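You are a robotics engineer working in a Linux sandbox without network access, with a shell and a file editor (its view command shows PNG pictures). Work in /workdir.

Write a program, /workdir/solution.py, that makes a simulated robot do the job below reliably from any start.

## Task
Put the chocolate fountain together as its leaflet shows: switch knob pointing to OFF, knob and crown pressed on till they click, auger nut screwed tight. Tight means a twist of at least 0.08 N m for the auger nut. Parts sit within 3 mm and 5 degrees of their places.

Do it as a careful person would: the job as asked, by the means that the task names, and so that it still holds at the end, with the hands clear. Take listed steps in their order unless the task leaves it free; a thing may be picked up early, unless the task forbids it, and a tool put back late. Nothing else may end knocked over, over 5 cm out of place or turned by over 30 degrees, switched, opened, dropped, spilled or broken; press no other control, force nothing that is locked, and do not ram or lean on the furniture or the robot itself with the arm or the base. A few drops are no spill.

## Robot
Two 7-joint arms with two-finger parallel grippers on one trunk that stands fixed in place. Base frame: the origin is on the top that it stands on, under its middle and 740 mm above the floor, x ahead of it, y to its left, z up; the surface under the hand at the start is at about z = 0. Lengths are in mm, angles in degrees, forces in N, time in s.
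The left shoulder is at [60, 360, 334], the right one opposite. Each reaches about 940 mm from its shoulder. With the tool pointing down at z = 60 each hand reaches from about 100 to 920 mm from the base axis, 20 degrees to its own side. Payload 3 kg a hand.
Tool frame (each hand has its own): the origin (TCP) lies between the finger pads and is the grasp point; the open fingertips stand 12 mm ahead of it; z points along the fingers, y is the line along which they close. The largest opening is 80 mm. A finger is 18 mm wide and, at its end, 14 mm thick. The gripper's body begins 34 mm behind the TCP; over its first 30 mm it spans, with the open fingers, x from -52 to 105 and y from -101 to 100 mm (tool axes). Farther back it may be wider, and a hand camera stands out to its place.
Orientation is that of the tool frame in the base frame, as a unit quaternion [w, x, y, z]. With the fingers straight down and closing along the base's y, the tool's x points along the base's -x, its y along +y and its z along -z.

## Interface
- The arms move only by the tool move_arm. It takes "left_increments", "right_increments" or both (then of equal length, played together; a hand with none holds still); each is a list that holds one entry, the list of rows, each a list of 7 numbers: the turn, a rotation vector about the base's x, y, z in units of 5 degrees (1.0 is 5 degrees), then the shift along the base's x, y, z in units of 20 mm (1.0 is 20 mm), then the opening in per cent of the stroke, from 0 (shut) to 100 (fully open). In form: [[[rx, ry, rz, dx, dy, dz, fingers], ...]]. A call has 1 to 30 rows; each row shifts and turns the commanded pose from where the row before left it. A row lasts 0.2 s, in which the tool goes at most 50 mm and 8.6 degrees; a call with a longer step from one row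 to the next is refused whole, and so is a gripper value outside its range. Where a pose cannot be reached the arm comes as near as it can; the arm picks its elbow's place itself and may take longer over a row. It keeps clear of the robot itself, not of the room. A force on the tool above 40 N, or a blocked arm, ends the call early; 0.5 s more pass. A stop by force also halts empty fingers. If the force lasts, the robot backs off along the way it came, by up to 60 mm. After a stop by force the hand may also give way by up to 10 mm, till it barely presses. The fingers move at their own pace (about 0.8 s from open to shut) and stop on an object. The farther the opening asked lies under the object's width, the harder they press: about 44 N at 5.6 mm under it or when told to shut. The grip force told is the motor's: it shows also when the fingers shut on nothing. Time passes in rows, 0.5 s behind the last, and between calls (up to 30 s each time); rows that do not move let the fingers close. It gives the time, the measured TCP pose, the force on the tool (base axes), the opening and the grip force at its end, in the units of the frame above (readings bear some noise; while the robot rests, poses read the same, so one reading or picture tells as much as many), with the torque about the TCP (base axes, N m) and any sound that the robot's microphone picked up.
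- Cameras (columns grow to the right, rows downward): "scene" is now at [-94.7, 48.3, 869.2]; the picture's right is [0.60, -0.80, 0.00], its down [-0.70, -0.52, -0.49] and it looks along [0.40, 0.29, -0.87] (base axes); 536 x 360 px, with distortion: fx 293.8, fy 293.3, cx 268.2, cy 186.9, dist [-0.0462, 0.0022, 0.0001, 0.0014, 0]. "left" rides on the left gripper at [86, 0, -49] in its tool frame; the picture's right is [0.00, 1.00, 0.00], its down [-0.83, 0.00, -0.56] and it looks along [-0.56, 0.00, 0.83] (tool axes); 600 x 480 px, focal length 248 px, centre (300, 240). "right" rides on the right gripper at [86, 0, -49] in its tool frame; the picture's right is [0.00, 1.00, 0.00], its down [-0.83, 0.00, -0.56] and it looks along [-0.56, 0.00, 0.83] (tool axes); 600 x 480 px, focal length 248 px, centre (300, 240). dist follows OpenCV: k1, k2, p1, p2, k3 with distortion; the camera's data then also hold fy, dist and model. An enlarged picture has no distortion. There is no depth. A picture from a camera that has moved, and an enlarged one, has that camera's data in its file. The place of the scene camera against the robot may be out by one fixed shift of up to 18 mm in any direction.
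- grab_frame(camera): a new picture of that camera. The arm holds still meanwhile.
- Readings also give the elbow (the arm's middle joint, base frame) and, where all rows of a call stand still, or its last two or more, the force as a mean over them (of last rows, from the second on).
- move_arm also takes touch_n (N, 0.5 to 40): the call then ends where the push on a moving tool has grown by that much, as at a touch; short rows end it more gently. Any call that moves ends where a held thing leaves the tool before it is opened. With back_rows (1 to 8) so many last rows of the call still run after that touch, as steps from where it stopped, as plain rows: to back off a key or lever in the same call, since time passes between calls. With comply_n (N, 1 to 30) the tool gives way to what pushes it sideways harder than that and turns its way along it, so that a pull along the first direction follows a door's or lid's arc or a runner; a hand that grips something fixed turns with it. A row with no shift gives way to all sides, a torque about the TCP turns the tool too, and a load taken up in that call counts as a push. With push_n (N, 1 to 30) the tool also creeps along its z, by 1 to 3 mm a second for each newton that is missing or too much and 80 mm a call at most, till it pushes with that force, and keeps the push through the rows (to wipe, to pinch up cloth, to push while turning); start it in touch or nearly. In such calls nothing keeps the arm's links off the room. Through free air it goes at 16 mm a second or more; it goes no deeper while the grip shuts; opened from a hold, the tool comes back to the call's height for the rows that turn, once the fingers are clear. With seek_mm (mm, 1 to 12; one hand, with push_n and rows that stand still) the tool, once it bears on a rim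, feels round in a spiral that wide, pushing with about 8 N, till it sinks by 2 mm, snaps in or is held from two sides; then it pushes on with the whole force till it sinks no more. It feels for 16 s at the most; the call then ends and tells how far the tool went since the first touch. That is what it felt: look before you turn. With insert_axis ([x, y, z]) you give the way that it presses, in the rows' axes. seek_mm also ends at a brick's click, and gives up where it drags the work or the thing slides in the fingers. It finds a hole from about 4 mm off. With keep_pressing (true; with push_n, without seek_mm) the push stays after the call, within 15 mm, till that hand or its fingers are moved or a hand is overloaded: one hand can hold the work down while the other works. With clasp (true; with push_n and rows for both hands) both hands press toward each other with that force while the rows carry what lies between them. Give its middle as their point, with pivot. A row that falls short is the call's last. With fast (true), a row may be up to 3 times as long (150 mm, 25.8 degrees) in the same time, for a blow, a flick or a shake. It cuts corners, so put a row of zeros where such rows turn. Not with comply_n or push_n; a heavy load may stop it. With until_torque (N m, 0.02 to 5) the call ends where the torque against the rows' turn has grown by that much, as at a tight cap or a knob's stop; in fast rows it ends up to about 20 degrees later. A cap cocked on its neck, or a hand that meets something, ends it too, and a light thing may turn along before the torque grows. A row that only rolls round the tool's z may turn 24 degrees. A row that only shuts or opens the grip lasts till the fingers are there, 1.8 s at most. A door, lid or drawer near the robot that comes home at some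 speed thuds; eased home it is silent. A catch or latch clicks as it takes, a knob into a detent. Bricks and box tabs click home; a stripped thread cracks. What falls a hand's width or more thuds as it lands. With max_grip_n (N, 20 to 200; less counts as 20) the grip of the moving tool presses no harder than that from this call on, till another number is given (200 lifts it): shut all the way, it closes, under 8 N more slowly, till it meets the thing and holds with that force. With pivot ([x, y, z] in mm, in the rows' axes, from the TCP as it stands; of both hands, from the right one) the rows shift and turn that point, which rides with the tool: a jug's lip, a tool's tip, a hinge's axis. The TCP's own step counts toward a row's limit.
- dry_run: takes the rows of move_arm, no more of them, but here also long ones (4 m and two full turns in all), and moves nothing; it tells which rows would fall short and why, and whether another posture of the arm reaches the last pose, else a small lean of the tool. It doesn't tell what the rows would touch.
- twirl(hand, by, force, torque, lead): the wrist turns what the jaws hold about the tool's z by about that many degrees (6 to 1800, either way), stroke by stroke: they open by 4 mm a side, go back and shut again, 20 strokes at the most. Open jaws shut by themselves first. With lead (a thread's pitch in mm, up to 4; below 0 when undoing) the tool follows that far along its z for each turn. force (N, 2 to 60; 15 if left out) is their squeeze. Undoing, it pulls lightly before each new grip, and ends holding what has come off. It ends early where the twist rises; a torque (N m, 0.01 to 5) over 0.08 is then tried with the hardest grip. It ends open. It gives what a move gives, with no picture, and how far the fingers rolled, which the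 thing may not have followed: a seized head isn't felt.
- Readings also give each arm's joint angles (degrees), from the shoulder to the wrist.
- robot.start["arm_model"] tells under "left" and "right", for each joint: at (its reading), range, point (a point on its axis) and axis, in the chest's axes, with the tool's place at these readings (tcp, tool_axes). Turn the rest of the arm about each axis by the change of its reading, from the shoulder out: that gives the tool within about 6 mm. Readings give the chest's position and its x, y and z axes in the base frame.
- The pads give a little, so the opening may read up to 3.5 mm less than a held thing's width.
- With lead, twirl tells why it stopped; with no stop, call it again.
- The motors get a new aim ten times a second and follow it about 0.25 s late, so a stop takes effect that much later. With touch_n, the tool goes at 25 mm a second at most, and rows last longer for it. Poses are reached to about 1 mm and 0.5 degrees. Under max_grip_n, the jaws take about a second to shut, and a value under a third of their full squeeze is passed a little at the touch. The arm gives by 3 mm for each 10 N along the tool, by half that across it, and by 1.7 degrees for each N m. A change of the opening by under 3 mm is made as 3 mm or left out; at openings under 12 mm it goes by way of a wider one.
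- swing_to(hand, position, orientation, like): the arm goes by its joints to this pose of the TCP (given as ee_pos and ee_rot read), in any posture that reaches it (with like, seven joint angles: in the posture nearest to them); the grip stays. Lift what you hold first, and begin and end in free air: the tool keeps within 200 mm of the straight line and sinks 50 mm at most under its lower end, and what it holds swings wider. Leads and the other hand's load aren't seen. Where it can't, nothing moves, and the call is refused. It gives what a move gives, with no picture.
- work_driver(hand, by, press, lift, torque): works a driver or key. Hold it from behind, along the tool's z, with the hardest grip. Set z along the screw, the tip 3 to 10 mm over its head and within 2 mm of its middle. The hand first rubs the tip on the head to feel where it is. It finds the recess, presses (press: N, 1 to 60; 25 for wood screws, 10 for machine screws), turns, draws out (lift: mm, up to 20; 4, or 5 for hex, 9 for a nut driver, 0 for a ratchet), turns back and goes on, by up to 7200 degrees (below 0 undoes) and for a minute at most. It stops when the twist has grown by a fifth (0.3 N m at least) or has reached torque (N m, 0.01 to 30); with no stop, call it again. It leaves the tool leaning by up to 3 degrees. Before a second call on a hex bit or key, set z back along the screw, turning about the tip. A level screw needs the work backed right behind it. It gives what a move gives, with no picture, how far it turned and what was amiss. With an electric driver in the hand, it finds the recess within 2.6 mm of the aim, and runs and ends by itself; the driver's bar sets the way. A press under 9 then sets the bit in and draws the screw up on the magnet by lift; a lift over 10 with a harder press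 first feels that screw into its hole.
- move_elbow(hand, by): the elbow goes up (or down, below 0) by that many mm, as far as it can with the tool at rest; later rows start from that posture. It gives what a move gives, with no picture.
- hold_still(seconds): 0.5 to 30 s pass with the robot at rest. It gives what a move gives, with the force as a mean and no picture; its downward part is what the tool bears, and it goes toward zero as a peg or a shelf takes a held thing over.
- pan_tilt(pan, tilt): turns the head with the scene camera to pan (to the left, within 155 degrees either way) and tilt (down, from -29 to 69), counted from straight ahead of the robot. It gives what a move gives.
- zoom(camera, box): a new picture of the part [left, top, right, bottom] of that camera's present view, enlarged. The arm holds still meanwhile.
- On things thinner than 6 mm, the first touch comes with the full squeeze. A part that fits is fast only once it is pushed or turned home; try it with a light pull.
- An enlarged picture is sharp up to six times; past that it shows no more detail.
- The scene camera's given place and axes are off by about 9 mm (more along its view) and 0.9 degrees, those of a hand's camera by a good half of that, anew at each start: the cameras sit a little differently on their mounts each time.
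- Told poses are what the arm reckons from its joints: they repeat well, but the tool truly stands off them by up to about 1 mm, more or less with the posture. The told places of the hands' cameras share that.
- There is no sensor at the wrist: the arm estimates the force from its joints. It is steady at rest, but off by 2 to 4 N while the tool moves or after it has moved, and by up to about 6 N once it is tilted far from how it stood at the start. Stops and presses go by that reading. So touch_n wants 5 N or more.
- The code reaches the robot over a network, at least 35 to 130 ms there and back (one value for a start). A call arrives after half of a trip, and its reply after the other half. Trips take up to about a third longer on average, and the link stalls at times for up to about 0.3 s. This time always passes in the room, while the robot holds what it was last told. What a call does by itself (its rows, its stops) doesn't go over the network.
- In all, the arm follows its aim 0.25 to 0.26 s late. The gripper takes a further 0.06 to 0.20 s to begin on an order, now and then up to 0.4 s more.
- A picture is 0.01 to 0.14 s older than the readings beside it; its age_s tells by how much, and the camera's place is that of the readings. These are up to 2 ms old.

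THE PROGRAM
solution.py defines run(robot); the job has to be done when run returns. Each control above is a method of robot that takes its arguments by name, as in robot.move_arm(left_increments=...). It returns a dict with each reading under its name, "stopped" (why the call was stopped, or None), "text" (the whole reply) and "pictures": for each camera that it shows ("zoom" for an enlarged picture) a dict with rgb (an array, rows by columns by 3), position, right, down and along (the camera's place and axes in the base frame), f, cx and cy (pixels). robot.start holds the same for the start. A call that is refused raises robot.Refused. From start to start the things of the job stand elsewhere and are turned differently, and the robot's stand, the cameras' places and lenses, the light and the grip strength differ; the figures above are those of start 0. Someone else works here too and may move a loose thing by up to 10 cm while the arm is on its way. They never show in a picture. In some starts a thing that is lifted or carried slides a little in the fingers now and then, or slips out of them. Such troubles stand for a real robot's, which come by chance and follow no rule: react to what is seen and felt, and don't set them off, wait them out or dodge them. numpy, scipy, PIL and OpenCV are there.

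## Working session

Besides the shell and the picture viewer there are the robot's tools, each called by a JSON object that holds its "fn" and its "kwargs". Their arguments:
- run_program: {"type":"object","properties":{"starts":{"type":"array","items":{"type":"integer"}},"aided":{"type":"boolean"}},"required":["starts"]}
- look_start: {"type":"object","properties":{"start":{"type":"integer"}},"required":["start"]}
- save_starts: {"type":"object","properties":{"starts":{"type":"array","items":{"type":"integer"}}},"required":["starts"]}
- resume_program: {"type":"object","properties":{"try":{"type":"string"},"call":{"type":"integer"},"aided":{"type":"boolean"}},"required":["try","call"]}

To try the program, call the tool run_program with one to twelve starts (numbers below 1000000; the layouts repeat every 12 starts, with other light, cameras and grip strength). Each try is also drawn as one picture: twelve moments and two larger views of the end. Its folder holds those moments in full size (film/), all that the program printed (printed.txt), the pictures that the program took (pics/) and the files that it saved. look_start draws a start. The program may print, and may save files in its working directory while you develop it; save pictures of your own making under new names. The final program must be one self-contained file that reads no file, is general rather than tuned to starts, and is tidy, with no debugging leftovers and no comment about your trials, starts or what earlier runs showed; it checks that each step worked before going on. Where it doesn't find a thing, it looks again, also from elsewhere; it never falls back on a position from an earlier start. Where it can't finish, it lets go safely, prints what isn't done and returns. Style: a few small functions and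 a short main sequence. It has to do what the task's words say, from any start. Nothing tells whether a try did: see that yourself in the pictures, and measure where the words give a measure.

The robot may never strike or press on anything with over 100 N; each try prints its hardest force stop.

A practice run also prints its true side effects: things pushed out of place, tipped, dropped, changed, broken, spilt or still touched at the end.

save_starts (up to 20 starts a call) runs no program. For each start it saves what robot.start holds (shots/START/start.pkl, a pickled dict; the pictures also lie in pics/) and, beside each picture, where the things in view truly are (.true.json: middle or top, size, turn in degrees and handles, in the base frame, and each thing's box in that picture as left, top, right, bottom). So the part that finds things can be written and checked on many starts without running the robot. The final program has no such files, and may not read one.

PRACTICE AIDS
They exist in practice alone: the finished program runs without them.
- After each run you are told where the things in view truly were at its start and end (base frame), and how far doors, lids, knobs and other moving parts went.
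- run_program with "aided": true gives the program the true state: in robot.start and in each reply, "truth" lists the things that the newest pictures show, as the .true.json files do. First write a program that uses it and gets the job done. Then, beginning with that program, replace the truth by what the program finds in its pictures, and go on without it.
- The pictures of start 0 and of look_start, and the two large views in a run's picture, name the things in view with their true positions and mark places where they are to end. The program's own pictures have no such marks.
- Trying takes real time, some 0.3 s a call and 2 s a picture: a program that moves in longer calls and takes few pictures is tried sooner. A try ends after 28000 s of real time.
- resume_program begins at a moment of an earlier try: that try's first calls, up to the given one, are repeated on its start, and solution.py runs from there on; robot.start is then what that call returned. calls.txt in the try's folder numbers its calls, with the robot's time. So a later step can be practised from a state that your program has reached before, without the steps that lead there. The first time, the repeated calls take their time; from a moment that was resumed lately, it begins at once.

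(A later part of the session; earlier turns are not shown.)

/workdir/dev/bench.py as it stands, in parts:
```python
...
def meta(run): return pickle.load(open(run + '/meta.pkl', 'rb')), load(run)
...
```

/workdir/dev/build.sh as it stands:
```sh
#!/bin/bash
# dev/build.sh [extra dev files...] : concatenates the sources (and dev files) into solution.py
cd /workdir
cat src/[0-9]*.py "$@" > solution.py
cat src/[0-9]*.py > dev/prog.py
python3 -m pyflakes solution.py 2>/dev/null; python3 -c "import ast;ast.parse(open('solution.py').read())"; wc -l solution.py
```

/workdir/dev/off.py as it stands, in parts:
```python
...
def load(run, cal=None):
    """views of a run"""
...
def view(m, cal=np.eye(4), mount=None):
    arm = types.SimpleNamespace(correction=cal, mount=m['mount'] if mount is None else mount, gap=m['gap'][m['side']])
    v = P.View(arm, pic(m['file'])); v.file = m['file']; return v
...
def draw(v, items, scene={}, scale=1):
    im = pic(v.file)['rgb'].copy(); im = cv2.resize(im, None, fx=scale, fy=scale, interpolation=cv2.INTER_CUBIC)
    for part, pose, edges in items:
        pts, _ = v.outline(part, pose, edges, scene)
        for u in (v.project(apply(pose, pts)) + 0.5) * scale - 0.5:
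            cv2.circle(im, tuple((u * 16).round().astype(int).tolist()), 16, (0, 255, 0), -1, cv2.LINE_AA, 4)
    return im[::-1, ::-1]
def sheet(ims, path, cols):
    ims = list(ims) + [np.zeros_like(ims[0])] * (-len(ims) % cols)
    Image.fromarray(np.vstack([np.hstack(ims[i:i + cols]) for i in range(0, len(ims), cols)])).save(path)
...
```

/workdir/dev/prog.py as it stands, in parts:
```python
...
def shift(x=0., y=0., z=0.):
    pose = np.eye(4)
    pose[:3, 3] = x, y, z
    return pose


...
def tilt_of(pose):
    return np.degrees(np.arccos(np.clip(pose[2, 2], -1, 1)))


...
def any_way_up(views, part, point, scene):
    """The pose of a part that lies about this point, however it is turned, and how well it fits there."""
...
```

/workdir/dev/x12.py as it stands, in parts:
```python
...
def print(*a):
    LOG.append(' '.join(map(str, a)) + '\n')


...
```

```bash
cd /workdir; cat runs/048_start72/log.txt | head -30 | cut -c1-220; ls runs/048_start72 runs/048_start72/film; cat dev/resume.txt; cat dev/x12.py; cat dev/dbg.py; cat dev/x7.py; cat dev/x10.py
```

```text
[298] t=499.3 move_arm stopped=None z=[417.1, 463.3, 356.6] F=[-0.4, 0.1, -1.0] gap=79.9 {'heard': 'thud'}
[316] t=527.8 any_way_up tower from [460. 150.  65.] middle [472.26 172.55  93.86] axis [ 0.18  0.07 -0.98] tilt 169 share 0.27 (22s)
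[322] t=562.1 any_way_up tower from [428. 462.  36.] middle [464.95 472.31  56.44] axis [ 0.16  0.98 -0.14] tilt 98 share 0.40 (10s)
[330] t=590.5 any_way_up tower from [376. 482. 148.] middle [355.08 459.3  119.16] axis [ 0.03  0.19 -0.98] tilt 169 share 0.48 (16s)
[338] t=626.2 any_way_up tower from [252.  50.  12.] middle [231.94  56.08  30.56] axis [-0.08  0.98 -0.16] tilt 99 share 0.32 (11s)
[345] t=652.3 any_way_up tower from [424. 318.  12.] middle [408.18 321.41   5.54] axis [-0.65 -0.74 -0.17] tilt 100 share -0.25 (15s)
[353] t=685.1 any_way_up tower from [420. 582.  12.] middle [435.15 545.92  45.43] axis [ 0.08 -0.99  0.07] tilt 86 share 0.17 (16s)
   survey: {'base': [363, 466], 'tower': [263, 50]} missing []
[374] t=732.3 reach [263.  50. 167.] lean 8 q [ 51. -10.   7. 156.  -4.  40. -27.] plan-q [ 6.  0. -6. -0. -2.  0.  1.] err 0.5/0.1 (3.2s)
[375] t=732.3 fit#23 tower at [263.12  44.81  -0.89] yaw -25.2 tilt 0.0 moved [ 0.15 -5.57 -0.89] [  -0.     -0.   -117.12] share 0.28 (0.6s)
Trouble: the tower is not where it was expected.
[394] t=765.0 any_way_up tower from [262.97  50.38  65.  ] middle [269.91  27.14  46.28] axis [ 1.    0.06 -0.05] tilt 93 share 0.49 (14s)
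[402] t=798.6 any_way_up tower from [246.85  49.59  65.  ] middle [256.19  24.87  62.47] axis [-0.91  0.04  0.41] tilt 66 share 0.35 (17s)
[409] t=829.4 any_way_up tower from [348. 418.  36.] middle [342.86 400.69  50.37] axis [ 0.91  0.18 -0.36] tilt 111 share 0.26 (13s)
[417] t=862.2 any_way_up tower from [312. 454. 148.] middle [354.96 431.58 105.14] axis [-0.87 -0.48 -0.11] tilt 96 share 0.49 (18s)
[425] t=897.8 any_way_up tower from [468. 410.  12.] middle [444.02 416.18  48.53] axis [-0.43 -0.88  0.2 ] tilt 79 share 0.19 (19s)
[433] t=934.3 any_way_up tower from [416. 522.  12.] middle [385.21 511.5   15.07] axis [-0.42 -0.16 -0.9 ] tilt 154 share -0.38 (15s)
[441] t=967.6 any_way_up tower from [380. 302.  12.] middle [374.69 305.4   17.51] axis [-0.69 -0.72 -0.05] tilt 93 share -0.21 (15s)
   survey: {'base': [363, 466], 'tower': [240, 54]} missing []
[453] t=1004.8 reach [240.  54. 167.] lean 8 q [ 67. -12.  -7. 159.  -8.  40. -23.] plan-q [-7. -0.  7.  0.  2. -0. -2.] err 0.4/0.0 (3.3s)
[454] t=1004.8 fit#40 tower at [233.17  47.23   0.39] yaw -38.5 tilt 0.0 moved [-6.83 -6.77  0.39] [  0.     0.   111.51] share 0.28 (0.6s)
Trouble: the tower is not where it was expected.
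[473] t=1039.1 any_way_up tower from [240.  54.  65.] middle [252.23  24.9   57.69] axis [-0.87  0.06  0.5 ] tilt 60 share 0.39 (17s)
[481] t=1076.0 any_way_up tower from [228.  50.  65.] middle [240.68  26.58  67.23] axis [ 0.24  0.03 -0.97] tilt 166 share 0.38 (17s)
[488] t=1107.4 any_way_up tower from [348. 414.  36.] middle [344.77 399.38  51.39] axis [-0.07 -0.89 -0.45] tilt 117 share 0.23 (13s)
[496] t=1140.4 any_way_up tower from [316. 454. 148.] middle [328.68 427.07 143.96] axis [-0.33 -0.51 -0.8 ] tilt 143 share 0.45 (20s)
[504] t=1179.9 any_way_up tower from [468. 422.  12.] middle [455.02 415.98  36.45] axis [-0.29 -0.95 -0.12] tilt 97 share 0.28 (10s)
[512] t=1208.2 any_way_up tower from [400. 526.  12.] middle [374.5  486.85  44.02] axis [-0.23  0.92 -0.32] tilt 109 share -0.01 (12s)
[520] t=1238.8 any_way_up tower from [380. 298.  12.] middle [395.2  301.15  23.67] axis [ 0.18  0.96 -0.22] tilt 103 share 0.12 (13s)
   survey: {'base': [363, 466], 'tower': [308, 74]} missing []
runs/048_start72:
calls.txt
ck_tower_done.pkl
ck_tower_held.pkl
film
film.png
log.txt
meta.pkl
pics
printed.txt
solution.py

runs/048_start72/film:
00_495s.png
01_555s.png
02_623s.png
03_746s.png
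04_828s.png
05_933s.png
06_1036s.png
07_1161s.png
08_1294s.png
09_1518s.png
10_1704s.png
11_1886s.png
042_start72 tower dropped 0


# resume harness: dev/resume.txt = "RUN part held|dropped steps"
import sys
LOG = []


def print(*a):
    LOG.append(' '.join(map(str, a)) + '\n')


def run(robot):
    name, part, mode, steps = open('/workdir/dev/resume.txt').read().split()
    cell = begin(robot, f'/workdir/runs/{name}/ck_{part}_held.pkl')
    part, arm = BY_NAME[part.replace('_', ' ')], cell.left
    for a in cell.left, cell.right:
        a.read(robot.start); a.aim = a.pose
    before = cell.views
    for v in before: v.k = -1
    cell.fastened = {p for p in cell.mounted if p.snug}
    def step(cell, arm, part, first=[True]):
        cell.before = before
        if first and first.pop() and mode == 'held':
            if not any(feed(cell, arm) for _ in range(3)): raise Stuck('does not go on')
            fasten(cell, arm)
            return verify(cell, arm, part)
        install(cell, arm, part)
    try:
        if mode == 'dropped':
            arm.part = None; arm.fingers(80); arm.move(shift(z=30) @ arm.aim, speed=50)
        persist(cell, step, part)
        for later in STEPS[STEPS.index(part) + 1:][:int(steps)]:
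            persist(cell, install, later)
        print('t ALL DONE')
    except Exception:
        traceback.print_exc()
    finish(cell)
    open('log.txt', 'w').write(''.join(LOG))
    sys.stdout.write(''.join(l[:190].rstrip() + '\n' for l in LOG if not any(w in l for w in ('plan-q', '=== check')))[-3500:])


# ================================================================ development hooks
import pickle, time, traceback, os
np.set_printoptions(precision=2, suppress=True, linewidth=190)


class Rec:
    """Counts calls, remembers truth and picture metadata."""

    quiet = False

    def __init__(s, robot, n=0):
        s.real, s.n, s.start, s.Refused, s.T, s.meta, s.last, s.t = robot, n, robot.start, robot.Refused, {}, [], robot.start, 0
        s.note(robot.start)

    def note(s, rep):
        t = rep.get('truth') or []
        for thing in (t['things'] if isinstance(t, dict) else t):
            s.T[thing['name']] = thing
        s.t = rep.get('t', s.t)

    def __getattr__(s, name):
        def call(**kw):
            try:
                rep = getattr(s.real, name)(**kw)
            except s.Refused as e:
                if not s.quiet: print(f'[{s.n}] {name} REFUSED {e}', np.round(kw.get('position', [])), np.round(kw.get('like', [])))
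                raise
            s.n += 1
            s.note(rep)
            if name == 'dry_run' and 'short' in rep['text']:
                print(rep['text'][:400])
            if 'left_ee_pos' in rep:
                s.last = rep
            if rep.get('pictures'):
                s.meta.append(dict(n=s.n, side=kw.get('camera'), key=list(rep['pictures'])[0], truth=rep.get('truth'),
                                   gap={k: s.last[k + '_finger_gap'] for k in ('left', 'right')}))
            extra = {k: v for k, v in rep.items() if k not in s.start and k not in ('truth', 'pictures', 'taken')
                     and not any(w in k for w in ('mean force', 'joints allow', 'of its own', 'times', 'stops so far'))}
            if name != 'dry_run' and (rep.get('stopped') or extra or name == 'twirl'):
                extra = {k: v for k, v in extra.items() if not k.startswith('stopped')}
                print(f'[{s.n}] t={s.t} {name} stopped={str(rep.get("stopped")).replace("the force on the tool changed by as much as was asked", "TOUCH").split("; the commanded")[0]} z={rep.get("left_ee_pos")} F={rep.get("left_wrist_force")} gap={rep.get("left_finger_gap")} {extra}')
            return rep
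        return call


def true_pose(rec, part):
    t = rec.T[{'base': 'fountain base', 'basin': 'steel basin'}.get(part.name, part.name)]
    x, y, z = t['centre']
    if part is BASE:
        return shift(x, y) @ turn(z=t['yaw'] - 90) @ shift(-27.5)
    return shift(x, y, t['foot_top_z'][0]) @ turn(z=t['yaw'] - 90) @ shift(9. * (part is TOWER))


REC = None
_fit = fit
FITS = []


def fit(view, part, pose, ranges, leeway, scene, pivot=np.eye(4)):
    t0 = time.time()
    out, share = _fit(view, part, pose, ranges, leeway, scene, pivot)
    if QUIET: return out, share
    d, r = difference(pose, out)
    FITS.append(dict(k=len(REC.meta) - 1, part=part.name, pose=pose, out=out, ranges=ranges, leeway=leeway, pivot=pivot,
                     scene={p.name: v for p, v in scene.items()}, camera=view.camera, tool=view.tool, share=share))
    if view.focal > 249 or pivot[2, 2] < 0:
        inhand = pivot[2, 2] < 0
        h = inv(view.tool) @ out
        print(f'[{REC.n}] t={REC.t} fit#{len(FITS) - 1} {part.name}{" HELD" if inhand else ""} at {out[:3, 3]} yaw {yaw_of(out):.1f} tilt {tilt_of(out):.1f} '
              f'moved {d} {r} share {share:.2f} ({time.time() - t0:.1f}s)')
    return out, share


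_reach = reach


_route = route
GOAL = [None]
ALL_REACH = False


def route(cell, arm, goal):
    GOAL[0] = goal
    way = _route(cell, arm, goal)
    if way is None:
        print('   no route to', goal.round())
    return way


def reach(cell, arm, options, ignore=(), bias=0.):
    t0 = time.time()
    i = _reach(cell, arm, options, ignore, bias)
    d, r = difference(arm.aim, arm.pose)
    if len(options[0]) > 1 or ALL_REACH:
        print(f'[{REC.n}] t={REC.t} reach {arm.pose[:3, 3].round()} lean {180 - tilt_of(arm.pose):.0f} q {arm.joints.round()} plan-q {(GOAL[0] - arm.joints).round()} err {norm(d):.1f}/{norm(r):.1f} ({time.time() - t0:.1f}s)')
    return i


BY_NAME = {p.name: p for p in list(globals().values()) if isinstance(p, Part)}


def checkpoint(cell, tag):
    arms = {a.side: {k: (v.name if isinstance(v, Part) else v) for k, v in vars(a).items() if k != 'robot'} for a in (cell.left, cell.right)}
    start = {k: v for k, v in REC.start.items() if k != 'truth'}
    state = dict(arms=arms, where={p.name: v for p, v in cell.where.items()}, mounted=[p.name for p in cell.mounted],
                 views=[{k: (x.astype(np.float16) if getattr(x, 'ndim', 0) == 3 else x) for k, x in vars(v).items() if k not in ('distances', 'image')} | dict(image=np.zeros((480, 600), bool)) for v in cell.views], start=start, T=REC.T, n=REC.n)
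    pickle.dump(state, open(f'ck_{tag}.pkl', 'wb'))
    print(f'=== checkpoint {tag} after call {REC.n} t={REC.t}')


def begin(robot, path=None):
    global REC
    REC = Rec(robot)
    if path is None:
        return Cell(REC)
    state = pickle.load(open(path, 'rb'))
    REC.start, REC.T, REC.n = state['start'], state['T'], state['n']
    cell = Cell(REC)
    for a in (cell.left, cell.right):
        vars(a).update(state['arms'][a.side])
        a.part = BY_NAME.get(a.part)
    cell.where = {BY_NAME[k]: v for k, v in state['where'].items()}
    cell.mounted = [BY_NAME[k] for k in state['mounted']]
    for v in state['views']:
        view = View.__new__(View)
        vars(view).update({k: (x.astype(np.float32) if getattr(x, 'ndim', 0) == 3 else x) for k, x in v.items()})
        cell.views.append(view)
    return cell


def finish(cell):
    print('t', REC.t, 'calls', REC.n)
    pickle.dump(dict(meta=REC.meta, fits=FITS, searches=SEARCHES, mount={a.side: a.mount for a in (cell.left, cell.right)},
                     cal={a.side: a.correction for a in (cell.left, cell.right)}), open('meta.pkl', 'wb'))


def tell(part):
    t = REC.T.get({'base': 'fountain base', 'basin': 'steel basin'}.get(part.name, part.name))
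    if t: print('TRUE', part.name, t['centre'], t['foot_top_z'], 'yaw', t['yaw'], 'tilt', t['tilt'])


_feed = feed
CKS = True


def feed(cell, arm):
    if CKS: checkpoint(cell, arm.part.name.replace(' ', '_') + '_held')
    ok = _feed(cell, arm)
    print('   fed' if ok else 'Trouble: BLOCKED', arm.part.name, (arm.pose @ arm.held - cell.seat(arm.part))[:3, 3], arm.force)
    if CKS and arm.part in (CROWN, NUT): checkpoint(cell, arm.part.name.replace(' ', '_') + '_fed')
    return ok


_verify = verify


def verify(cell, arm, part):
    try:
        _verify(cell, arm, part)
    finally:
        tell(part)
    checkpoint(cell, part.name.replace(' ', '_') + '_done')


_find = find


def find(cell, arm, wanted):
    try:
        _find(cell, arm, wanted)
    finally:
        tell(wanted)
        print('   survey:', {p.name: cell.where[p][:2, 3].round().astype(int).tolist() for p in (BASE, wanted) if p in cell.where}, 'missing', [p.name for p in STEPS if p not in cell.where])


QUIET = False
_any, _new = any_way_up, newcomers
SEARCHES = []


def any_way_up(views, part, point, scene):
    global QUIET
    t0, QUIET = time.time(), True
    pose, share = _any(views, part, point, scene)
    QUIET = False
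    SEARCHES.append(dict(kind='close', k=len(REC.meta) - len(views), n=len(views), part=part.name, point=point, scene={p.name: v for p, v in scene.items()}, out=pose, share=share))
    print(f'[{REC.n}] t={REC.t} any_way_up {part.name} from {point} middle {(pose @ shift(z=part.height / 2))[:3, 3]} axis {pose[:3, 2]} tilt {tilt_of(pose):.0f} share {share:.2f} ({time.time() - t0:.0f}s)')
    tell(part)
    return pose, share


def newcomers(cell, part):
    SEARCHES.append(dict(kind='wide', k=len(REC.meta) - 3, before=[v.k for v in cell.before], now=[v.k for v in cell.views], part=part.name, scene={p.name: v for p, v in cell.where.items()}))
    tell(part)
    return _new(cell, part)


_look = look


def look(*a):
    view = _look(*a)
    view.k = len(REC.meta) - 1
    return view


_run, _Cell = run, Cell


def run(robot):
    global Cell
    cell = begin(robot)
    Cell = lambda robot: cell
    try:
        _run(robot)
    except Exception:
        traceback.print_exc()
    finish(cell)
    open('log.txt', 'w').write(''.join(LOG))
    sys.stdout.write(''.join(l for l in LOG if l.startswith(('Trouble', 'Not done', 't ')))[-600:])


import sys
LOG = []


def print(*a):
    LOG.append(' '.join(map(str, a)) + '\n')


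# practice only: lets go of the load at a random point of a carry, to exercise the recovery
_move, DROPPED = Arm.move, set()


def move(self, *path, speed=120., **options):
    if not hasattr(self, 'dice'):
        self.dice = np.random.default_rng(int(REC.start['pictures']['left']['rgb'].sum()))
        self.first = FIRST[self.dice.integers(len(FIRST))]
    part = self.part
    if part in STEPS[self.first:] and part.name in WHICH and speed == 240 and part not in DROPPED:
        relay = abs(180 - tilt_of(self.pose)) > part.lean + 3
        if not relay or self.dice.uniform() < 0.5:
            DROPPED.add(part)
            rows = self.rows(path, speed)
            k = int(self.dice.integers(1, min(27, len(rows) - 1)))
            rows = rows[:k] + [r[:6] + [(part.width + 10) / 0.8] for r in rows[k:k + 3]]
            reply = self.read(self.robot.move_arm(left_increments=[rows]))
            print(f'INJECTED drop of {part.name} at row {k}: part near {(self.pose @ self.held)[:3, 3].round()} heard {reply.get("heard")}')
            self.aim, self.part, self.opening = self.pose, None, part.width + 10
            raise Stuck(f'the {part.name} slipped out of the fingers')
    return _move(self, *path, speed=speed, **options)


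Arm.move = move
FIRST = [0, 0, 2, 3, 4, 7]
WHICH = [p.name for p in STEPS]
```

```bash
cd /workdir; sed -n 275,312p runs/048_start72/calls.txt | cut -c1-260
```

```text
275 465.6 s move_arm
276 465.7 s zoom
277 467.5 s move_arm
278 467.7 s dry_run
279 469.7 s move_arm
280 469.8 s grab_frame
281 470.1 s dry_run
282 472.5 s move_arm
283 472.6 s grab_frame
284 472.9 s dry_run
285 474.9 s move_arm
286 475.0 s grab_frame
287 480.3 s move_arm
288 480.6 s dry_run
289 483.6 s move_arm
290 483.6 s zoom
291 484.6 s dry_run
292 486.4 s move_arm
293 486.4 s zoom
294 487.7 s move_arm
295 490.3 s move_arm
296 491.8 s move_arm
297 494.0 s move_arm
298 494.1 s zoom
299 494.9 s dry_run
300 498.1 s move_arm
301 499.3 s move_arm
302 500.5 s move_arm
303 501.3 s move_arm
304 501.5 s dry_run
305 503.5 s move_arm
306 503.5 s grab_frame
307 504.0 s dry_run
308 506.4 s move_arm
309 506.5 s grab_frame
310 506.8 s dry_run
311 508.8 s move_arm
312 508.9 s grab_frame
```

View /workdir/runs/048_start72/film.png

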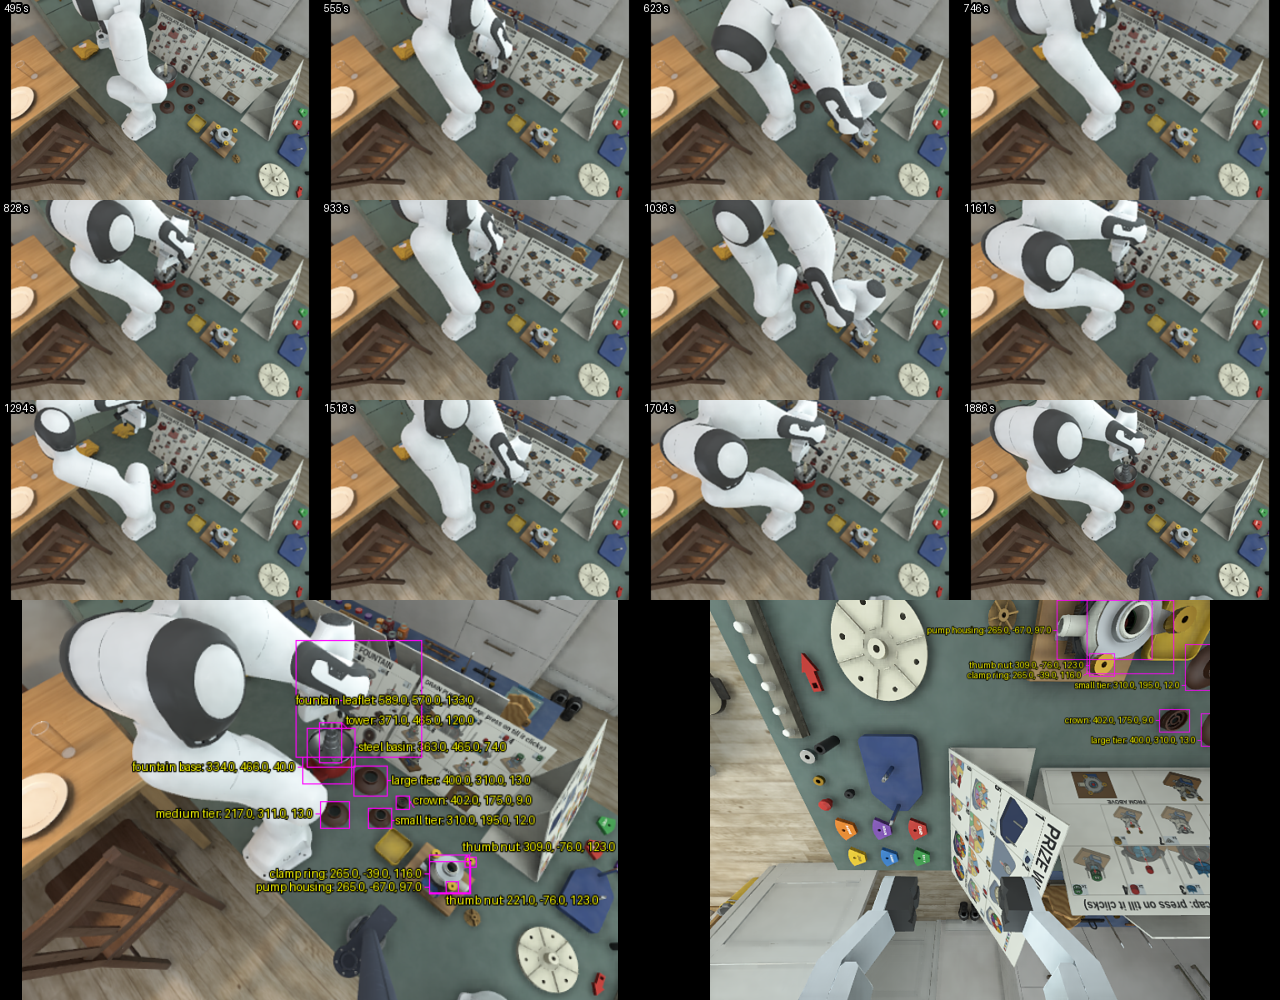

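```bash
cd /workdir; ls runs/048_start72/pics | head -60; cat dev/off.py | head -60; cat dev/t33.py | head -40
```

```text
349_left.json
349_left.png
352_left.json
352_left.png
355_left.json
355_left.png
358_zoom.json
358_zoom.png
363_zoom.json
363_zoom.png
367_zoom.json
367_zoom.png
370_zoom.json
370_zoom.png
374_zoom.json
374_zoom.png
379_zoom.json
379_zoom.png
383_zoom.json
383_zoom.png
388_zoom.json
388_zoom.png
391_zoom.json
391_zoom.png
395_zoom.json
395_zoom.png
400_zoom.json
400_zoom.png
404_zoom.json
404_zoom.png
408_left.json
408_left.png
411_left.json
411_left.png
414_left.json
414_left.png
417_left.json
417_left.png
420_left.json
420_left.png
423_left.json
423_left.png
427_zoom.json
427_zoom.png
433_left.json
433_left.png
436_left.json
436_left.png
440_left.json
440_left.png
443_zoom.json
443_zoom.png
447_zoom.json
447_zoom.png
452_zoom.json
452_zoom.png
456_zoom.json
456_zoom.png
459_zoom.json
459_zoom.png
import pickle, json, glob, sys, time, types, os, numpy as np, cv2
sys.path.insert(0, '/workdir/dev')
import prog as P
from prog import shift, turn, apply, inv, norm
from PIL import Image
from scipy.spatial.transform import Rotation
np.set_printoptions(precision=2, suppress=True, linewidth=190)
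def pic(png):
    d = json.load(open(png[:-4] + '.json')); d['rgb'] = np.array(Image.open(png).convert('RGB')); return d
def load(run, cal=None):
    """views of a run"""
    meta = pickle.load(open(run + '/meta.pkl', 'rb'))
    files = [f for f in sorted(glob.glob(run + '/pics/*.png')) if '/000_' not in f]
    extra = {}
    if isinstance(meta, dict): extra, meta = meta, meta['meta']
    files = files[len(files) - len(meta):]
    out = []
    for f, m in zip(files, meta):
        side = m['side']
        if 'mount' in extra: mount = extra['mount'][side]
        else:
            c = P.camera_pose(pic(run + f'/pics/000_{side}.png'))
            k = int(run.split('start')[-1])
            mount = None
        out.append(dict(m, file=f, mount=mount))
    return out
def view(m, cal=np.eye(4), mount=None):
    arm = types.SimpleNamespace(correction=cal, mount=m['mount'] if mount is None else mount, gap=m['gap'][m['side']])
    v = P.View(arm, pic(m['file'])); v.file = m['file']; return v
NAMES = {'base': 'fountain base', 'basin': 'steel basin'}
def true_pose(T, part):
    t = T[NAMES.get(part.name, part.name)]; x, y, z = t['centre']
    if part is P.BASE: return shift(x, y) @ turn(z=t['yaw'] - 90) @ shift(-27.5)
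    return shift(x, y, t['foot_top_z'][0]) @ turn(z=t['yaw'] - 90) @ shift(9. * (part is P.TOWER))
def truths(ms):
    T = {}
    for m in ms:
        for t in m['truth'] or []: T[t['name']] = t
    return T
def draw(v, items, scene={}, scale=1):
    im = pic(v.file)['rgb'].copy(); im = cv2.resize(im, None, fx=scale, fy=scale, interpolation=cv2.INTER_CUBIC)
    for part, pose, edges in items:
        pts, _ = v.outline(part, pose, edges, scene)
        for u in (v.project(apply(pose, pts)) + 0.5) * scale - 0.5:
            cv2.circle(im, tuple((u * 16).round().astype(int).tolist()), 16, (0, 255, 0), -1, cv2.LINE_AA, 4)
    return im[::-1, ::-1]
def sheet(ims, path, cols):
    ims = list(ims) + [np.zeros_like(ims[0])] * (-len(ims) % cols)
    Image.fromarray(np.vstack([np.hstack(ims[i:i + cols]) for i in range(0, len(ims), cols)])).save(path)
RUNS = ['/workdir/runs/009_start0'] + sorted(glob.glob('/workdir/runs/010_*'))
def survey_run(run):
    ms = load(run)
    mount = inv(shift(325, 480, 325) @ P.pointing_down(0, -20)) @ P.camera_pose(pic(ms[1]['file']))
    for m in ms: m['mount'] = mount
    return ms
from t31 import *
r, c = restore('/workdir/runs/042_start72/ck_tower_held.pkl', 0); r.verbose = False; r.state['stopped'] = None; arm = c.left; arm.part = None; arm.opening = 80
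S = pickle.load(open('/workdir/runs/047_start72/meta.pkl', 'rb'))['searches']
pose = [s for s in S if s['kind'] == 'close' and s['share'] > 0.79][0]['out']
prog.reach(c, arm, [[LOOKOUTS[2]]]); c.where[TOWER] = pose
if __name__ == '__main__':
    arm.opening = 0
    rims = apply(pose, TOWER.rims); print(rims.min(0), rims.max(0), rims.mean(0))
    for xy in (486, 462), (478, 462), (470, 464):
      for z in 17, 27:
        for heading in range(0, 360, 45):
            for lean in 15, 0, -20:
                tool = shift(*xy, z) @ pointing_down(heading, lean)
                q, ok = arm.solve(tool[None], arm.guess(tool[None]))
                g = clearance(c, arm, q)[0][0]
                if ok[0] and g.min() > -6: print(xy, z, heading, lean, q[0].round(), g.min().round(1), g.argmin(), [p.name for p in c.where][g.argmin() - 10] if 10 <= g.argmin() < 10 + len(c.where) else '')
```

```bash
cd /workdir; export OMP_NUM_THREADS=1 OPENBLAS_NUM_THREADS=1; cat > dev/t35.py <<'E'
from off import *
run = '/workdir/runs/' + sys.argv[1]
M = pickle.load(open(run + '/meta.pkl', 'rb')); ms = load(run)
BY = {p.name: p for p in vars(P).values() if isinstance(p, P.Part)}
S = [s for s in M['searches'] if s['kind'] == 'close']
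ims = []
for i in map(int, sys.argv[2:]):
    s = S[i]; print(i, s['point'], s['share'])
    for k in range(s['k'], s['k'] + s['n']):
        v = view(ms[k], M['cal']['left']); part = BY[s['part']]
        ims.append(draw(v, [(part, s['out'], [*part.edges, *part.marks])], {BY[a]: b for a, b in s['scene'].items()}))
sheet(ims, '/workdir/v/a.png', 2)
E
cd dev; python3 t35.py 048_start72 2 9 30
```

```text
2 [376. 482. 148.] 0.47902259056296864
9 [312. 454. 148.] 0.4949956894327535
30 [316. 454. 148.] 0.7294329073431757
```

View /workdir/v/a.png

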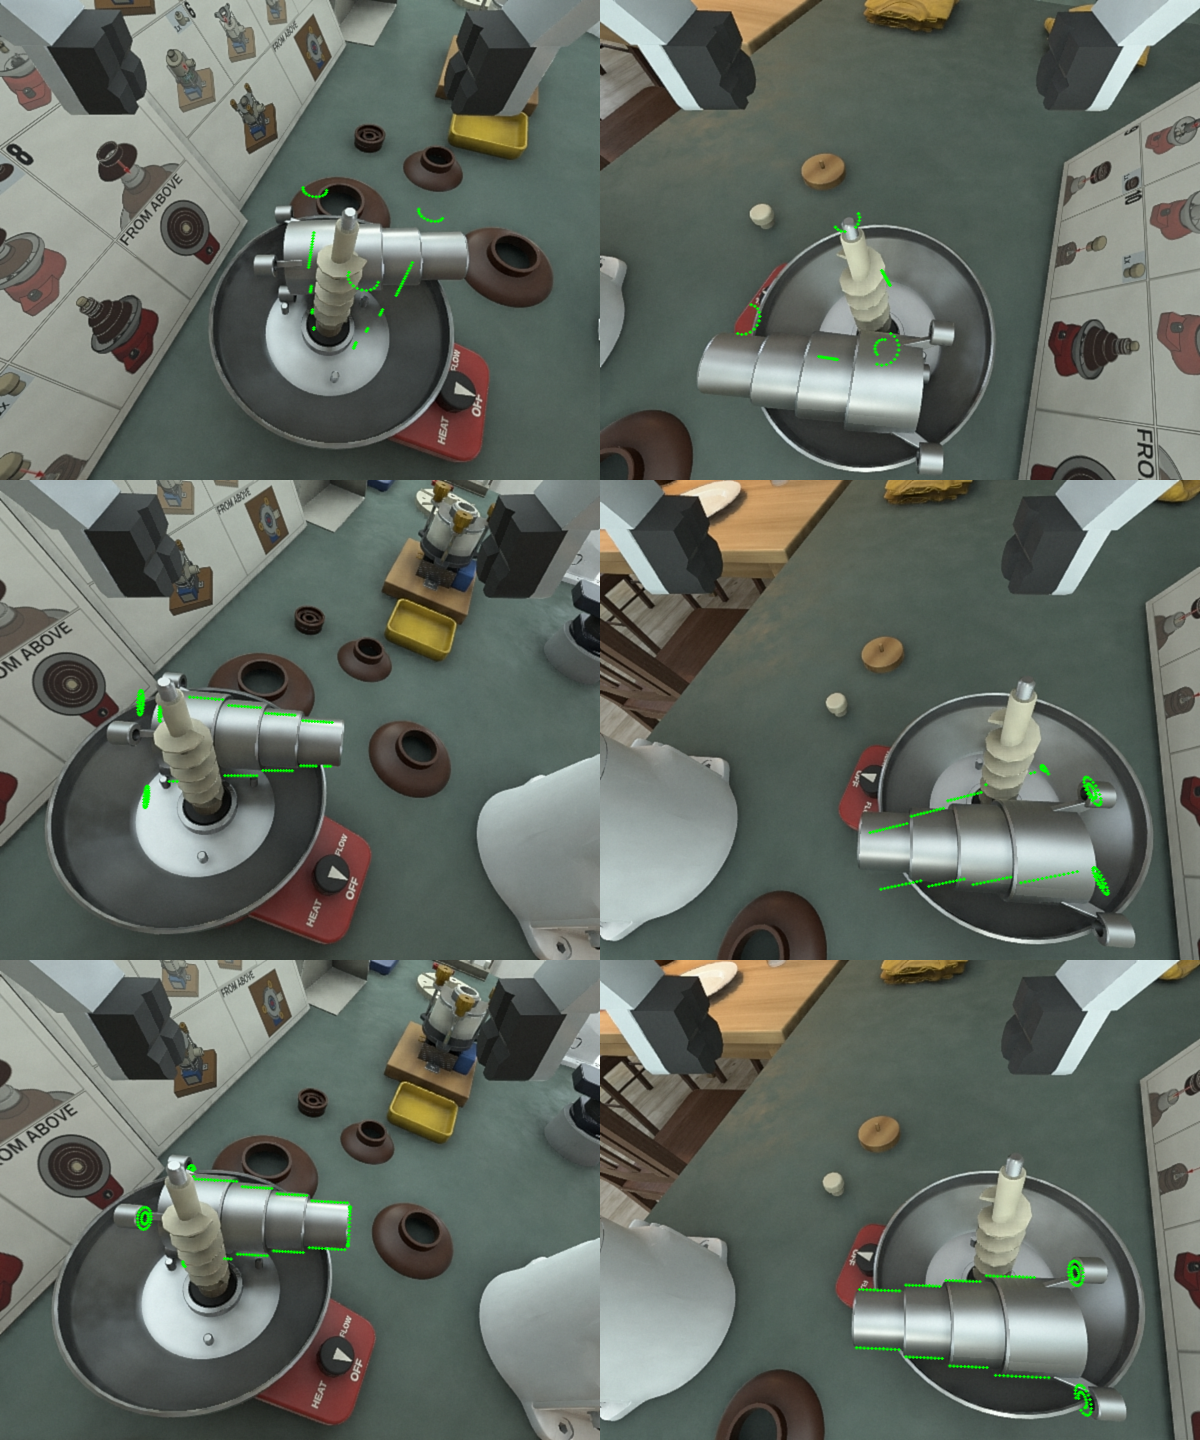

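```bash
cd /workdir; export OMP_NUM_THREADS=1 OPENBLAS_NUM_THREADS=1; cat > dev/t36.py <<'E'
from off import *
BY = {p.name: p for p in vars(P).values() if isinstance(p, P.Part)}
def mid(s): return (s['out'] @ shift(z=BY[s['part']].height / 2))[:3, 3]
cases = []
for run in sorted(glob.glob('/workdir/runs/0[3-9]*')):
    try: M = pickle.load(open(run + '/meta.pkl', 'rb'))
    except Exception: continue
    if not isinstance(M, dict) or 'searches' not in M: continue
    S = [s for s in M['searches'] if s['kind'] == 'close' and 'n' in s]
    for i, s in enumerate(S):
        later = [t for t in S[i:] if t['part'] == s['part'] and t['share'] > 0.68]
        if later:
            t = later[0]; d = norm(mid(t) - s['point'])
            if d < 75:
                cases.append(dict(run=run, i=i, s=s, truth=t['out'], d=d, ok=t is s))
                print(run[-11:], i, s['part'], 'n', s['n'], 'd', round(d), 'share', round(s['share'], 2), 'tilt', round(P.tilt_of(t['out'])), mid(t).round(), t is s)
pickle.dump(cases, open('/workdir/dev/cases.pkl', 'wb'))
E
cd dev; python3 t36.py
```

```text
040_start48 3 base n 2 d 24 share 0.91 tilt 84 [483. 421.  -3.] True
040_start49 1 medium tier n 2 d 7 share 0.96 tilt 7 [221. 757.  18.] True
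040_start51 0 switch knob n 2 d 10 share 0.93 tilt 0 [ 55. 777.   8.] True
040_start51 1 switch knob n 2 d 10 share 0.93 tilt 0 [ 52. 777.   8.] True
040_start52 0 switch knob n 2 d 6 share 0.95 tilt 0 [275. 487.  34.] True
040_start55 1 medium tier n 2 d 4 share 0.96 tilt 0 [368. 639.  12.] True
040_start56 0 base n 2 d 47 share 0.99 tilt 1 [278. 468.  44.] True
040_start58 1 switch knob n 2 d 11 share 0.95 tilt 1 [106. 749.   8.] True
040_start59 0 tower n 2 d 13 share 0.85 tilt 98 [336. 730.  24.] True
041_start60 1 tower n 2 d 13 share 0.92 tilt 95 [427. 607.  22.] True
041_start60 2 tower n 2 d 30 share 0.7 tilt 151 [516. 409.  70.] True
041_start60 3 tower n 2 d 16 share 0.93 tilt 94 [427. 607.  22.] True
041_start60 4 tower n 2 d 29 share 0.7 tilt 162 [517. 391.  64.] True
041_start60 5 tower n 2 d 13 share 0.93 tilt 95 [427. 608.  22.] True
041_start60 6 tower n 2 d 37 share 0.73 tilt 167 [515. 429.  66.] True
041_start60 7 tower n 2 d 16 share 0.94 tilt 94 [428. 607.  22.] True
041_start60 9 tower n 2 d 16 share 0.95 tilt 94 [428. 608.  22.] True
041_start61 0 switch knob n 2 d 5 share 0.9 tilt 179 [204. 616.   4.] True
041_start61 1 switch knob n 2 d 2 share 0.87 tilt 2 [206. 613.   9.] True
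041_start61 2 basin n 2 d 3 share 0.8 tilt 4 [270. 331.  25.] True
041_start61 3 basin n 2 d 3 share 0.89 tilt 0 [437. 617.  21.] True
041_start61 6 auger n 2 d 39 share 0.78 tilt 95 [313. 484.  33.] True
041_start61 10 auger n 2 d 31 share 0.76 tilt 95 [311. 463.  14.] True
041_start61 11 auger n 2 d 7 share 0.89 tilt 3 [359. 570.  71.] True
041_start61 12 auger n 2 d 38 share 0.77 tilt 148 [203. 707. 105.] True
041_start61 14 auger n 2 d 69 share 0.67 tilt 90 [317. 632.  12.] False
041_start61 19 auger n 2 d 69 share 0.47 tilt 90 [317. 632.  12.] False
041_start61 23 auger n 2 d 7 share 0.9 tilt 90 [317. 632.  12.] True
041_start62 0 crown n 2 d 1 share 0.95 tilt 0 [465. 338.   8.] True
041_start62 1 crown n 2 d 2 share 0.96 tilt 0 [465. 337.   8.] True
041_start62 2 crown n 2 d 2 share 0.95 tilt 0 [465. 337.   8.] True
041_start62 3 crown n 2 d 2 share 0.98 tilt 0 [465. 337.   8.] True
041_start62 4 auger nut n 2 d 3 share 0.92 tilt 69 [160. 693.  11.] True
041_start63 0 switch knob n 2 d 0 share 0.93 tilt 0 [ 92. 827.   9.] True
041_start63 1 switch knob n 2 d 0 share 0.93 tilt 0 [ 64. 790.   8.] True
041_start63 2 switch knob n 2 d 1 share 0.95 tilt 0 [ 64. 790.   8.] True
041_start63 3 switch knob n 2 d 0 share 0.91 tilt 0 [ 96. 830.   8.] True
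041_start63 4 tower n 2 d 2 share 0.89 tilt 1 [347. 640.  64.] True
041_start63 6 large tier n 2 d 15 share 0.97 tilt 180 [440. 595.  13.] True
041_start63 8 large tier n 2 d 15 share 0.97 tilt 180 [441. 595.  13.] True
041_start63 10 large tier n 2 d 14 share 0.97 tilt 180 [441. 596.  13.] True
041_start63 12 large tier n 2 d 14 share 0.97 tilt 180 [441. 596.  13.] True
041_start63 14 large tier n 2 d 13 share 0.96 tilt 180 [442. 597.  13.] True
041_start64 1 large tier n 2 d 12 share 0.93 tilt 106 [390. 537. 109.] True
041_start64 4 large tier n 2 d 26 share 0.7 tilt 118 [378. 538.  93.] True
041_start64 7 large tier n 2 d 11 share 0.86 tilt 117 [382. 534. 102.] True
041_start64 9 large tier n 2 d 11 share 0.89 tilt 117 [382. 535. 102.] True
041_start64 11 large tier n 2 d 28 share 0.92 tilt 117 [382. 535. 102.] True
041_start65 0 tower n 2 d 1 share 0.89 tilt 1 [292. 711.  64.] True
041_start65 1 tower n 2 d 1 share 0.88 tilt 0 [242. 718.  64.] True
041_start65 3 large tier n 2 d 15 share 0.97 tilt 180 [437. 600.  13.] True
041_start65 5 large tier n 2 d 15 share 0.97 tilt 180 [437. 599.  13.] True
041_start65 7 large tier n 2 d 15 share 0.96 tilt 180 [437. 600.  13.] True
041_start65 9 large tier n 2 d 14 share 0.97 tilt 180 [437. 600.  13.] True
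041_start65 11 large tier n 2 d 14 share 0.96 tilt 180 [436. 600.  13.] True
041_start66 0 switch knob n 2 d 1 share 0.93 tilt 1 [173. 822.   9.] True
041_start66 1 basin n 2 d 2 share 0.96 tilt 0 [426. 628.  21.] True
041_start66 2 auger n 2 d 37 share 0.72 tilt 149 [195. 660. 103.] True
041_start66 3 auger n 2 d 24 share 0.69 tilt 91 [225. 697.   6.] True
041_start66 4 auger n 2 d 9 share 0.93 tilt 90 [432. 662.  10.] True
041_start66 5 auger n 2 d 40 share 0.74 tilt 147 [199. 664. 108.] True
041_start66 7 auger n 2 d 8 share 0.93 tilt 90 [433. 662.  11.] True
041_start66 8 auger n 2 d 39 share 0.69 tilt 150 [193. 654. 108.] True
041_start66 10 auger n 2 d 8 share 0.94 tilt 90 [433. 662.  10.] True
041_start66 14 auger n 2 d 8 share 0.94 tilt 91 [433. 662.  12.] True
041_start66 17 auger n 2 d 12 share 0.93 tilt 91 [433. 662.  12.] True
041_start67 0 switch knob n 2 d 4 share 0.91 tilt 177 [293. 715.   5.] True
041_start67 1 switch knob n 2 d 1 share 0.94 tilt 1 [165. 747.   8.] True
041_start67 2 basin n 2 d 1 share 0.97 tilt 0 [428. 631.  22.] True
041_start67 5 auger n 2 d 3 share 0.91 tilt 1 [330. 603.  69.] True
041_start67 6 tower n 2 d 40 share 0.71 tilt 138 [519. 413.  85.] True
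041_start67 7 tower n 2 d 14 share 0.93 tilt 98 [372. 650.  24.] True
041_start67 8 tower n 2 d 34 share 0.68 tilt 171 [254.  26.  71.] True
041_start67 9 tower n 2 d 14 share 0.94 tilt 98 [373. 650.  24.] True
041_start67 11 large tier n 2 d 16 share 0.95 tilt 140 [486. 446.  30.] True
041_start67 13 large tier n 2 d 16 share 0.94 tilt 140 [487. 446.  30.] True
041_start67 15 large tier n 2 d 16 share 0.96 tilt 140 [486. 446.  30.] True
041_start67 17 large tier n 2 d 16 share 0.96 tilt 140 [487. 446.  30.] True
041_start67 19 large tier n 2 d 16 share 0.95 tilt 140 [486. 446.  30.] True
042_start68 5 auger n 2 d 33 share 0.81 tilt 85 [312. 478.  21.] True
042_start68 23 auger n 2 d 36 share 0.71 tilt 89 [310. 475.  24.] True
042_start69 0 tower n 2 d 3 share 0.89 tilt 0 [199. 879.  64.] True
042_start69 2 tower n 2 d 22 share 0.81 tilt 100 [479. 790.  26.] True
042_start69 4 tower n 2 d 22 share 0.7 tilt 102 [ 75. 842.  22.] True
042_start69 10 tower n 2 d 13 share 0.85 tilt 98 [272. 829.  25.] True
042_start69 11 tower n 2 d 2 share 0.9 tilt 0 [ 99. 777.  64.] True
042_start72 0 switch knob n 2 d 1 share 0.88 tilt 179 [ 97. 766.   8.] True
042_start72 1 basin n 2 d 1 share 0.96 tilt 0 [395. 615.  22.] True
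042_start72 3 tower n 2 d 25 share 0.89 tilt 98 [462. 545.  25.] True
042_start72 5 tower n 2 d 25 share 0.87 tilt 98 [462. 545.  25.] True
042_start72 7 tower n 2 d 25 share 0.88 tilt 98 [462. 545.  24.] True
042_start72 9 tower n 2 d 25 share 0.84 tilt 98 [463. 545.  25.] True
042_start72 11 tower n 2 d 25 share 0.8 tilt 98 [463. 545.  25.] True
042_start75 0 large tier n 2 d 1 share 0.98 tilt 1 [399. 311.  13.] True
042_start76 0 basin n 2 d 1 share 0.84 tilt 0 [392. 629.  21.] True
042_start76 1 basin n 2 d 3 share 0.88 tilt 1 [414. 623.  22.] True
042_start76 2 basin n 2 d 1 share 0.8 tilt 0 [372. 650.  22.] True
042_start77 0 switch knob n 2 d 2 share 0.96 tilt 1 [ 99. 776.   8.] True
042_start78 0 auger nut n 2 d 2 share 0.87 tilt 0 [172. 428.  12.] True
047_start72 1 tower n 2 d 29 share 0.8 tilt 98 [462. 545.  25.] True
047_start72 2 tower n 2 d 0 share 0.81 tilt 98 [462. 545.  24.] True
047_start72 3 tower n 2 d 0 share 0.77 tilt 98 [462. 545.  24.] True
047_start72 5 tower n 2 d 29 share 0.45 tilt 98 [462. 545.  24.] False
047_start72 10 tower n 2 d 0 share 0.8 tilt 98 [462. 545.  24.] True
047_start72 11 tower n 2 d 0 share 0.8 tilt 98 [463. 545.  24.] True
047_start72 12 tower n 2 d 0 share 0.82 tilt 97 [462. 545.  24.] True
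048_start72 8 tower n 2 d 67 share 0.26 tilt 79 [352. 426. 102.] False
048_start72 9 tower n 2 d 67 share 0.49 tilt 79 [352. 426. 102.] False
048_start72 15 tower n 2 d 67 share 0.23 tilt 79 [352. 426. 102.] False
048_start72 16 tower n 2 d 65 share 0.45 tilt 79 [352. 426. 102.] False
048_start72 22 tower n 2 d 59 share 0.22 tilt 79 [352. 426. 102.] False
048_start72 24 tower n 2 d 74 share 0.49 tilt 79 [352. 426. 102.] False
048_start72 29 tower n 2 d 67 share 0.14 tilt 79 [352. 426. 102.] False
048_start72 30 tower n 2 d 65 share 0.73 tilt 79 [352. 426. 102.] True
```

```bash
cd /workdir; export OMP_NUM_THREADS=1 OPENBLAS_NUM_THREADS=1; cp -r src dev/src_048; cat > dev/t37.py <<'E'
# benchmark of any_way_up: t37.py [pos|neg] [jitter]
from off import *
from multiprocessing import Pool
BY = {p.name: p for p in vars(P).values() if isinstance(p, P.Part)}
cases = pickle.load(open('/workdir/dev/cases.pkl', 'rb'))
FALSE = {('041_start60', 2), ('041_start60', 4), ('041_start60', 6), ('041_start61', 12), ('041_start66', 2), ('041_start66', 3), ('041_start66', 5), ('041_start66', 8), ('041_start67', 6), ('041_start67', 8)}
POS = [('040_start49', 1), ('040_start52', 0), ('040_start59', 0), ('041_start60', 1), ('041_start61', 0), ('041_start61', 2), ('041_start61', 6), ('041_start61', 10), ('041_start61', 11), ('041_start61', 23),
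       ('041_start62', 0), ('041_start62', 4), ('041_start63', 6), ('041_start64', 1), ('041_start64', 11), ('041_start66', 4), ('041_start67', 0), ('041_start67', 7), ('041_start67', 11), ('042_start68', 5), ('042_start68', 23),
       ('042_start69', 2), ('042_start69', 4), ('042_start69', 10), ('042_start72', 3), ('042_start72', 11), ('042_start76', 0), ('047_start72', 5), ('048_start72', 9), ('048_start72', 16), ('048_start72', 24), ('048_start72', 30)]
def one(c):
    s = c['s']; M = pickle.load(open(c['run'] + '/meta.pkl', 'rb')); ms = load(c['run']); part = BY[s['part']]
    views = [view(ms[k], M['cal']['left']) for k in range(s['k'], s['k'] + s['n'])]
    rng = np.random.default_rng(c['i']); d = rng.normal(size=3); point = s['point']
    mid = lambda p: (p @ shift(z=part.height / 2))[:3, 3]
    if JIT and c['d'] < JIT * part.size: point = mid(c['truth']) + d / norm(d) * JIT * part.size
    t0 = time.time()
    pose, share = P.any_way_up(views, part, point, {BY[a]: b for a, b in s['scene'].items()})
    e, a = norm(mid(pose) - mid(c['truth'])), np.degrees(np.arccos(np.clip(pose[:3, 2] @ c['truth'][:3, 2], -1, 1)))
    return e < 8 and a < 12, share, f"{c['run'][-11:]} {c['i']:2} {part.name:11} d {norm(point - mid(c['truth'])):3.0f} err {e:5.1f} {a:5.1f} share {share:.2f} (was {s['share']:.2f}) {mid(pose).round()} tilt {P.tilt_of(pose):.0f} {time.time() - t0:.0f}s", pose
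JIT = float(sys.argv[2]) if sys.argv[2:] else 0
if __name__ == '__main__':
    sel = [c for c in cases if (c['run'][-11:], c['i']) in (POS if sys.argv[1] == 'pos' else FALSE)]
    out = Pool(2).map(one, sel, 1)
    for ok, share, text, _ in out:
        if sys.argv[1] != 'pos' or not ok or share < 0.79: print('ok ' if ok else 'BAD', text)
    print(sum(o[0] and o[1] > 0.62 for o in out), 'of', len(out), 'mean share', np.mean([o[1] for o in out if o[0]]))
E
dev/build.sh >/dev/null; cd dev; time python3 t37.py pos 0.6
```

```text
ok  040_start52  0 switch knob d   8 err   0.2   0.5 share 0.60 (was 0.95) [276. 487.  34.] tilt 0 7s
ok  040_start59  0 tower       d  39 err   0.5   0.1 share 0.77 (was 0.85) [335. 730.  24.] tilt 98 20s
ok  041_start60  1 tower       d  39 err   0.1   0.0 share 0.78 (was 0.92) [427. 607.  22.] tilt 95 15s
BAD 041_start61  0 switch knob d   8 err   5.6 178.2 share 0.89 (was 0.90) [205. 614.   9.] tilt 1 6s
BAD 041_start61  2 basin       d  48 err   5.0 164.1 share 0.38 (was 0.80) [269. 331.  20.] tilt 161 11s
BAD 041_start61  6 auger       d  40 err  19.6  80.7 share 0.19 (was 0.78) [311. 465.  28.] tilt 105 5s
BAD 041_start61 10 auger       d  40 err  52.2  52.9 share 0.11 (was 0.76) [273. 434.  35.] tilt 92 9s
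BAD 041_start67  0 switch knob d   8 err   3.0 175.0 share 0.92 (was 0.91) [294. 715.   8.] tilt 4 6s
ok  041_start67  7 tower       d  39 err   2.3   0.6 share 0.76 (was 0.93) [372. 650.  22.] tilt 97 17s
BAD 042_start68  5 auger       d  40 err  41.3 140.4 share 0.30 (was 0.81) [300. 443.  41.] tilt 71 9s
BAD 042_start68 23 auger       d  40 err  14.8 177.9 share -0.06 (was 0.71) [320. 484.  29.] tilt 91 5s
ok  042_start69  2 tower       d  39 err   0.1   0.2 share 0.78 (was 0.81) [479. 790.  26.] tilt 100 13s
ok  042_start69  4 tower       d  39 err   0.0   0.2 share 0.70 (was 0.70) [ 75. 842.  22.] tilt 102 16s
ok  047_start72  5 tower       d  39 err   5.1   0.0 share 0.65 (was 0.45) [464. 540.  24.] tilt 98 16s
BAD 048_start72  9 tower       d  67 err   6.8  20.6 share 0.49 (was 0.49) [355. 432. 105.] tilt 96 20s
BAD 048_start72 16 tower       d  65 err  48.0  71.8 share 0.45 (was 0.45) [329. 427. 144.] tilt 143 17s
BAD 048_start72 24 tower       d  74 err  44.0  63.4 share 0.49 (was 0.49) [320. 441. 128.] tilt 135 21s
ok  048_start72 30 tower       d  65 err   0.0   0.0 share 0.73 (was 0.73) [352. 426. 102.] tilt 79 19s
21 of 32 mean share 0.8236560176243145
real	3m38.175s
user	7m2.481s
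sys	0m0.901s
```

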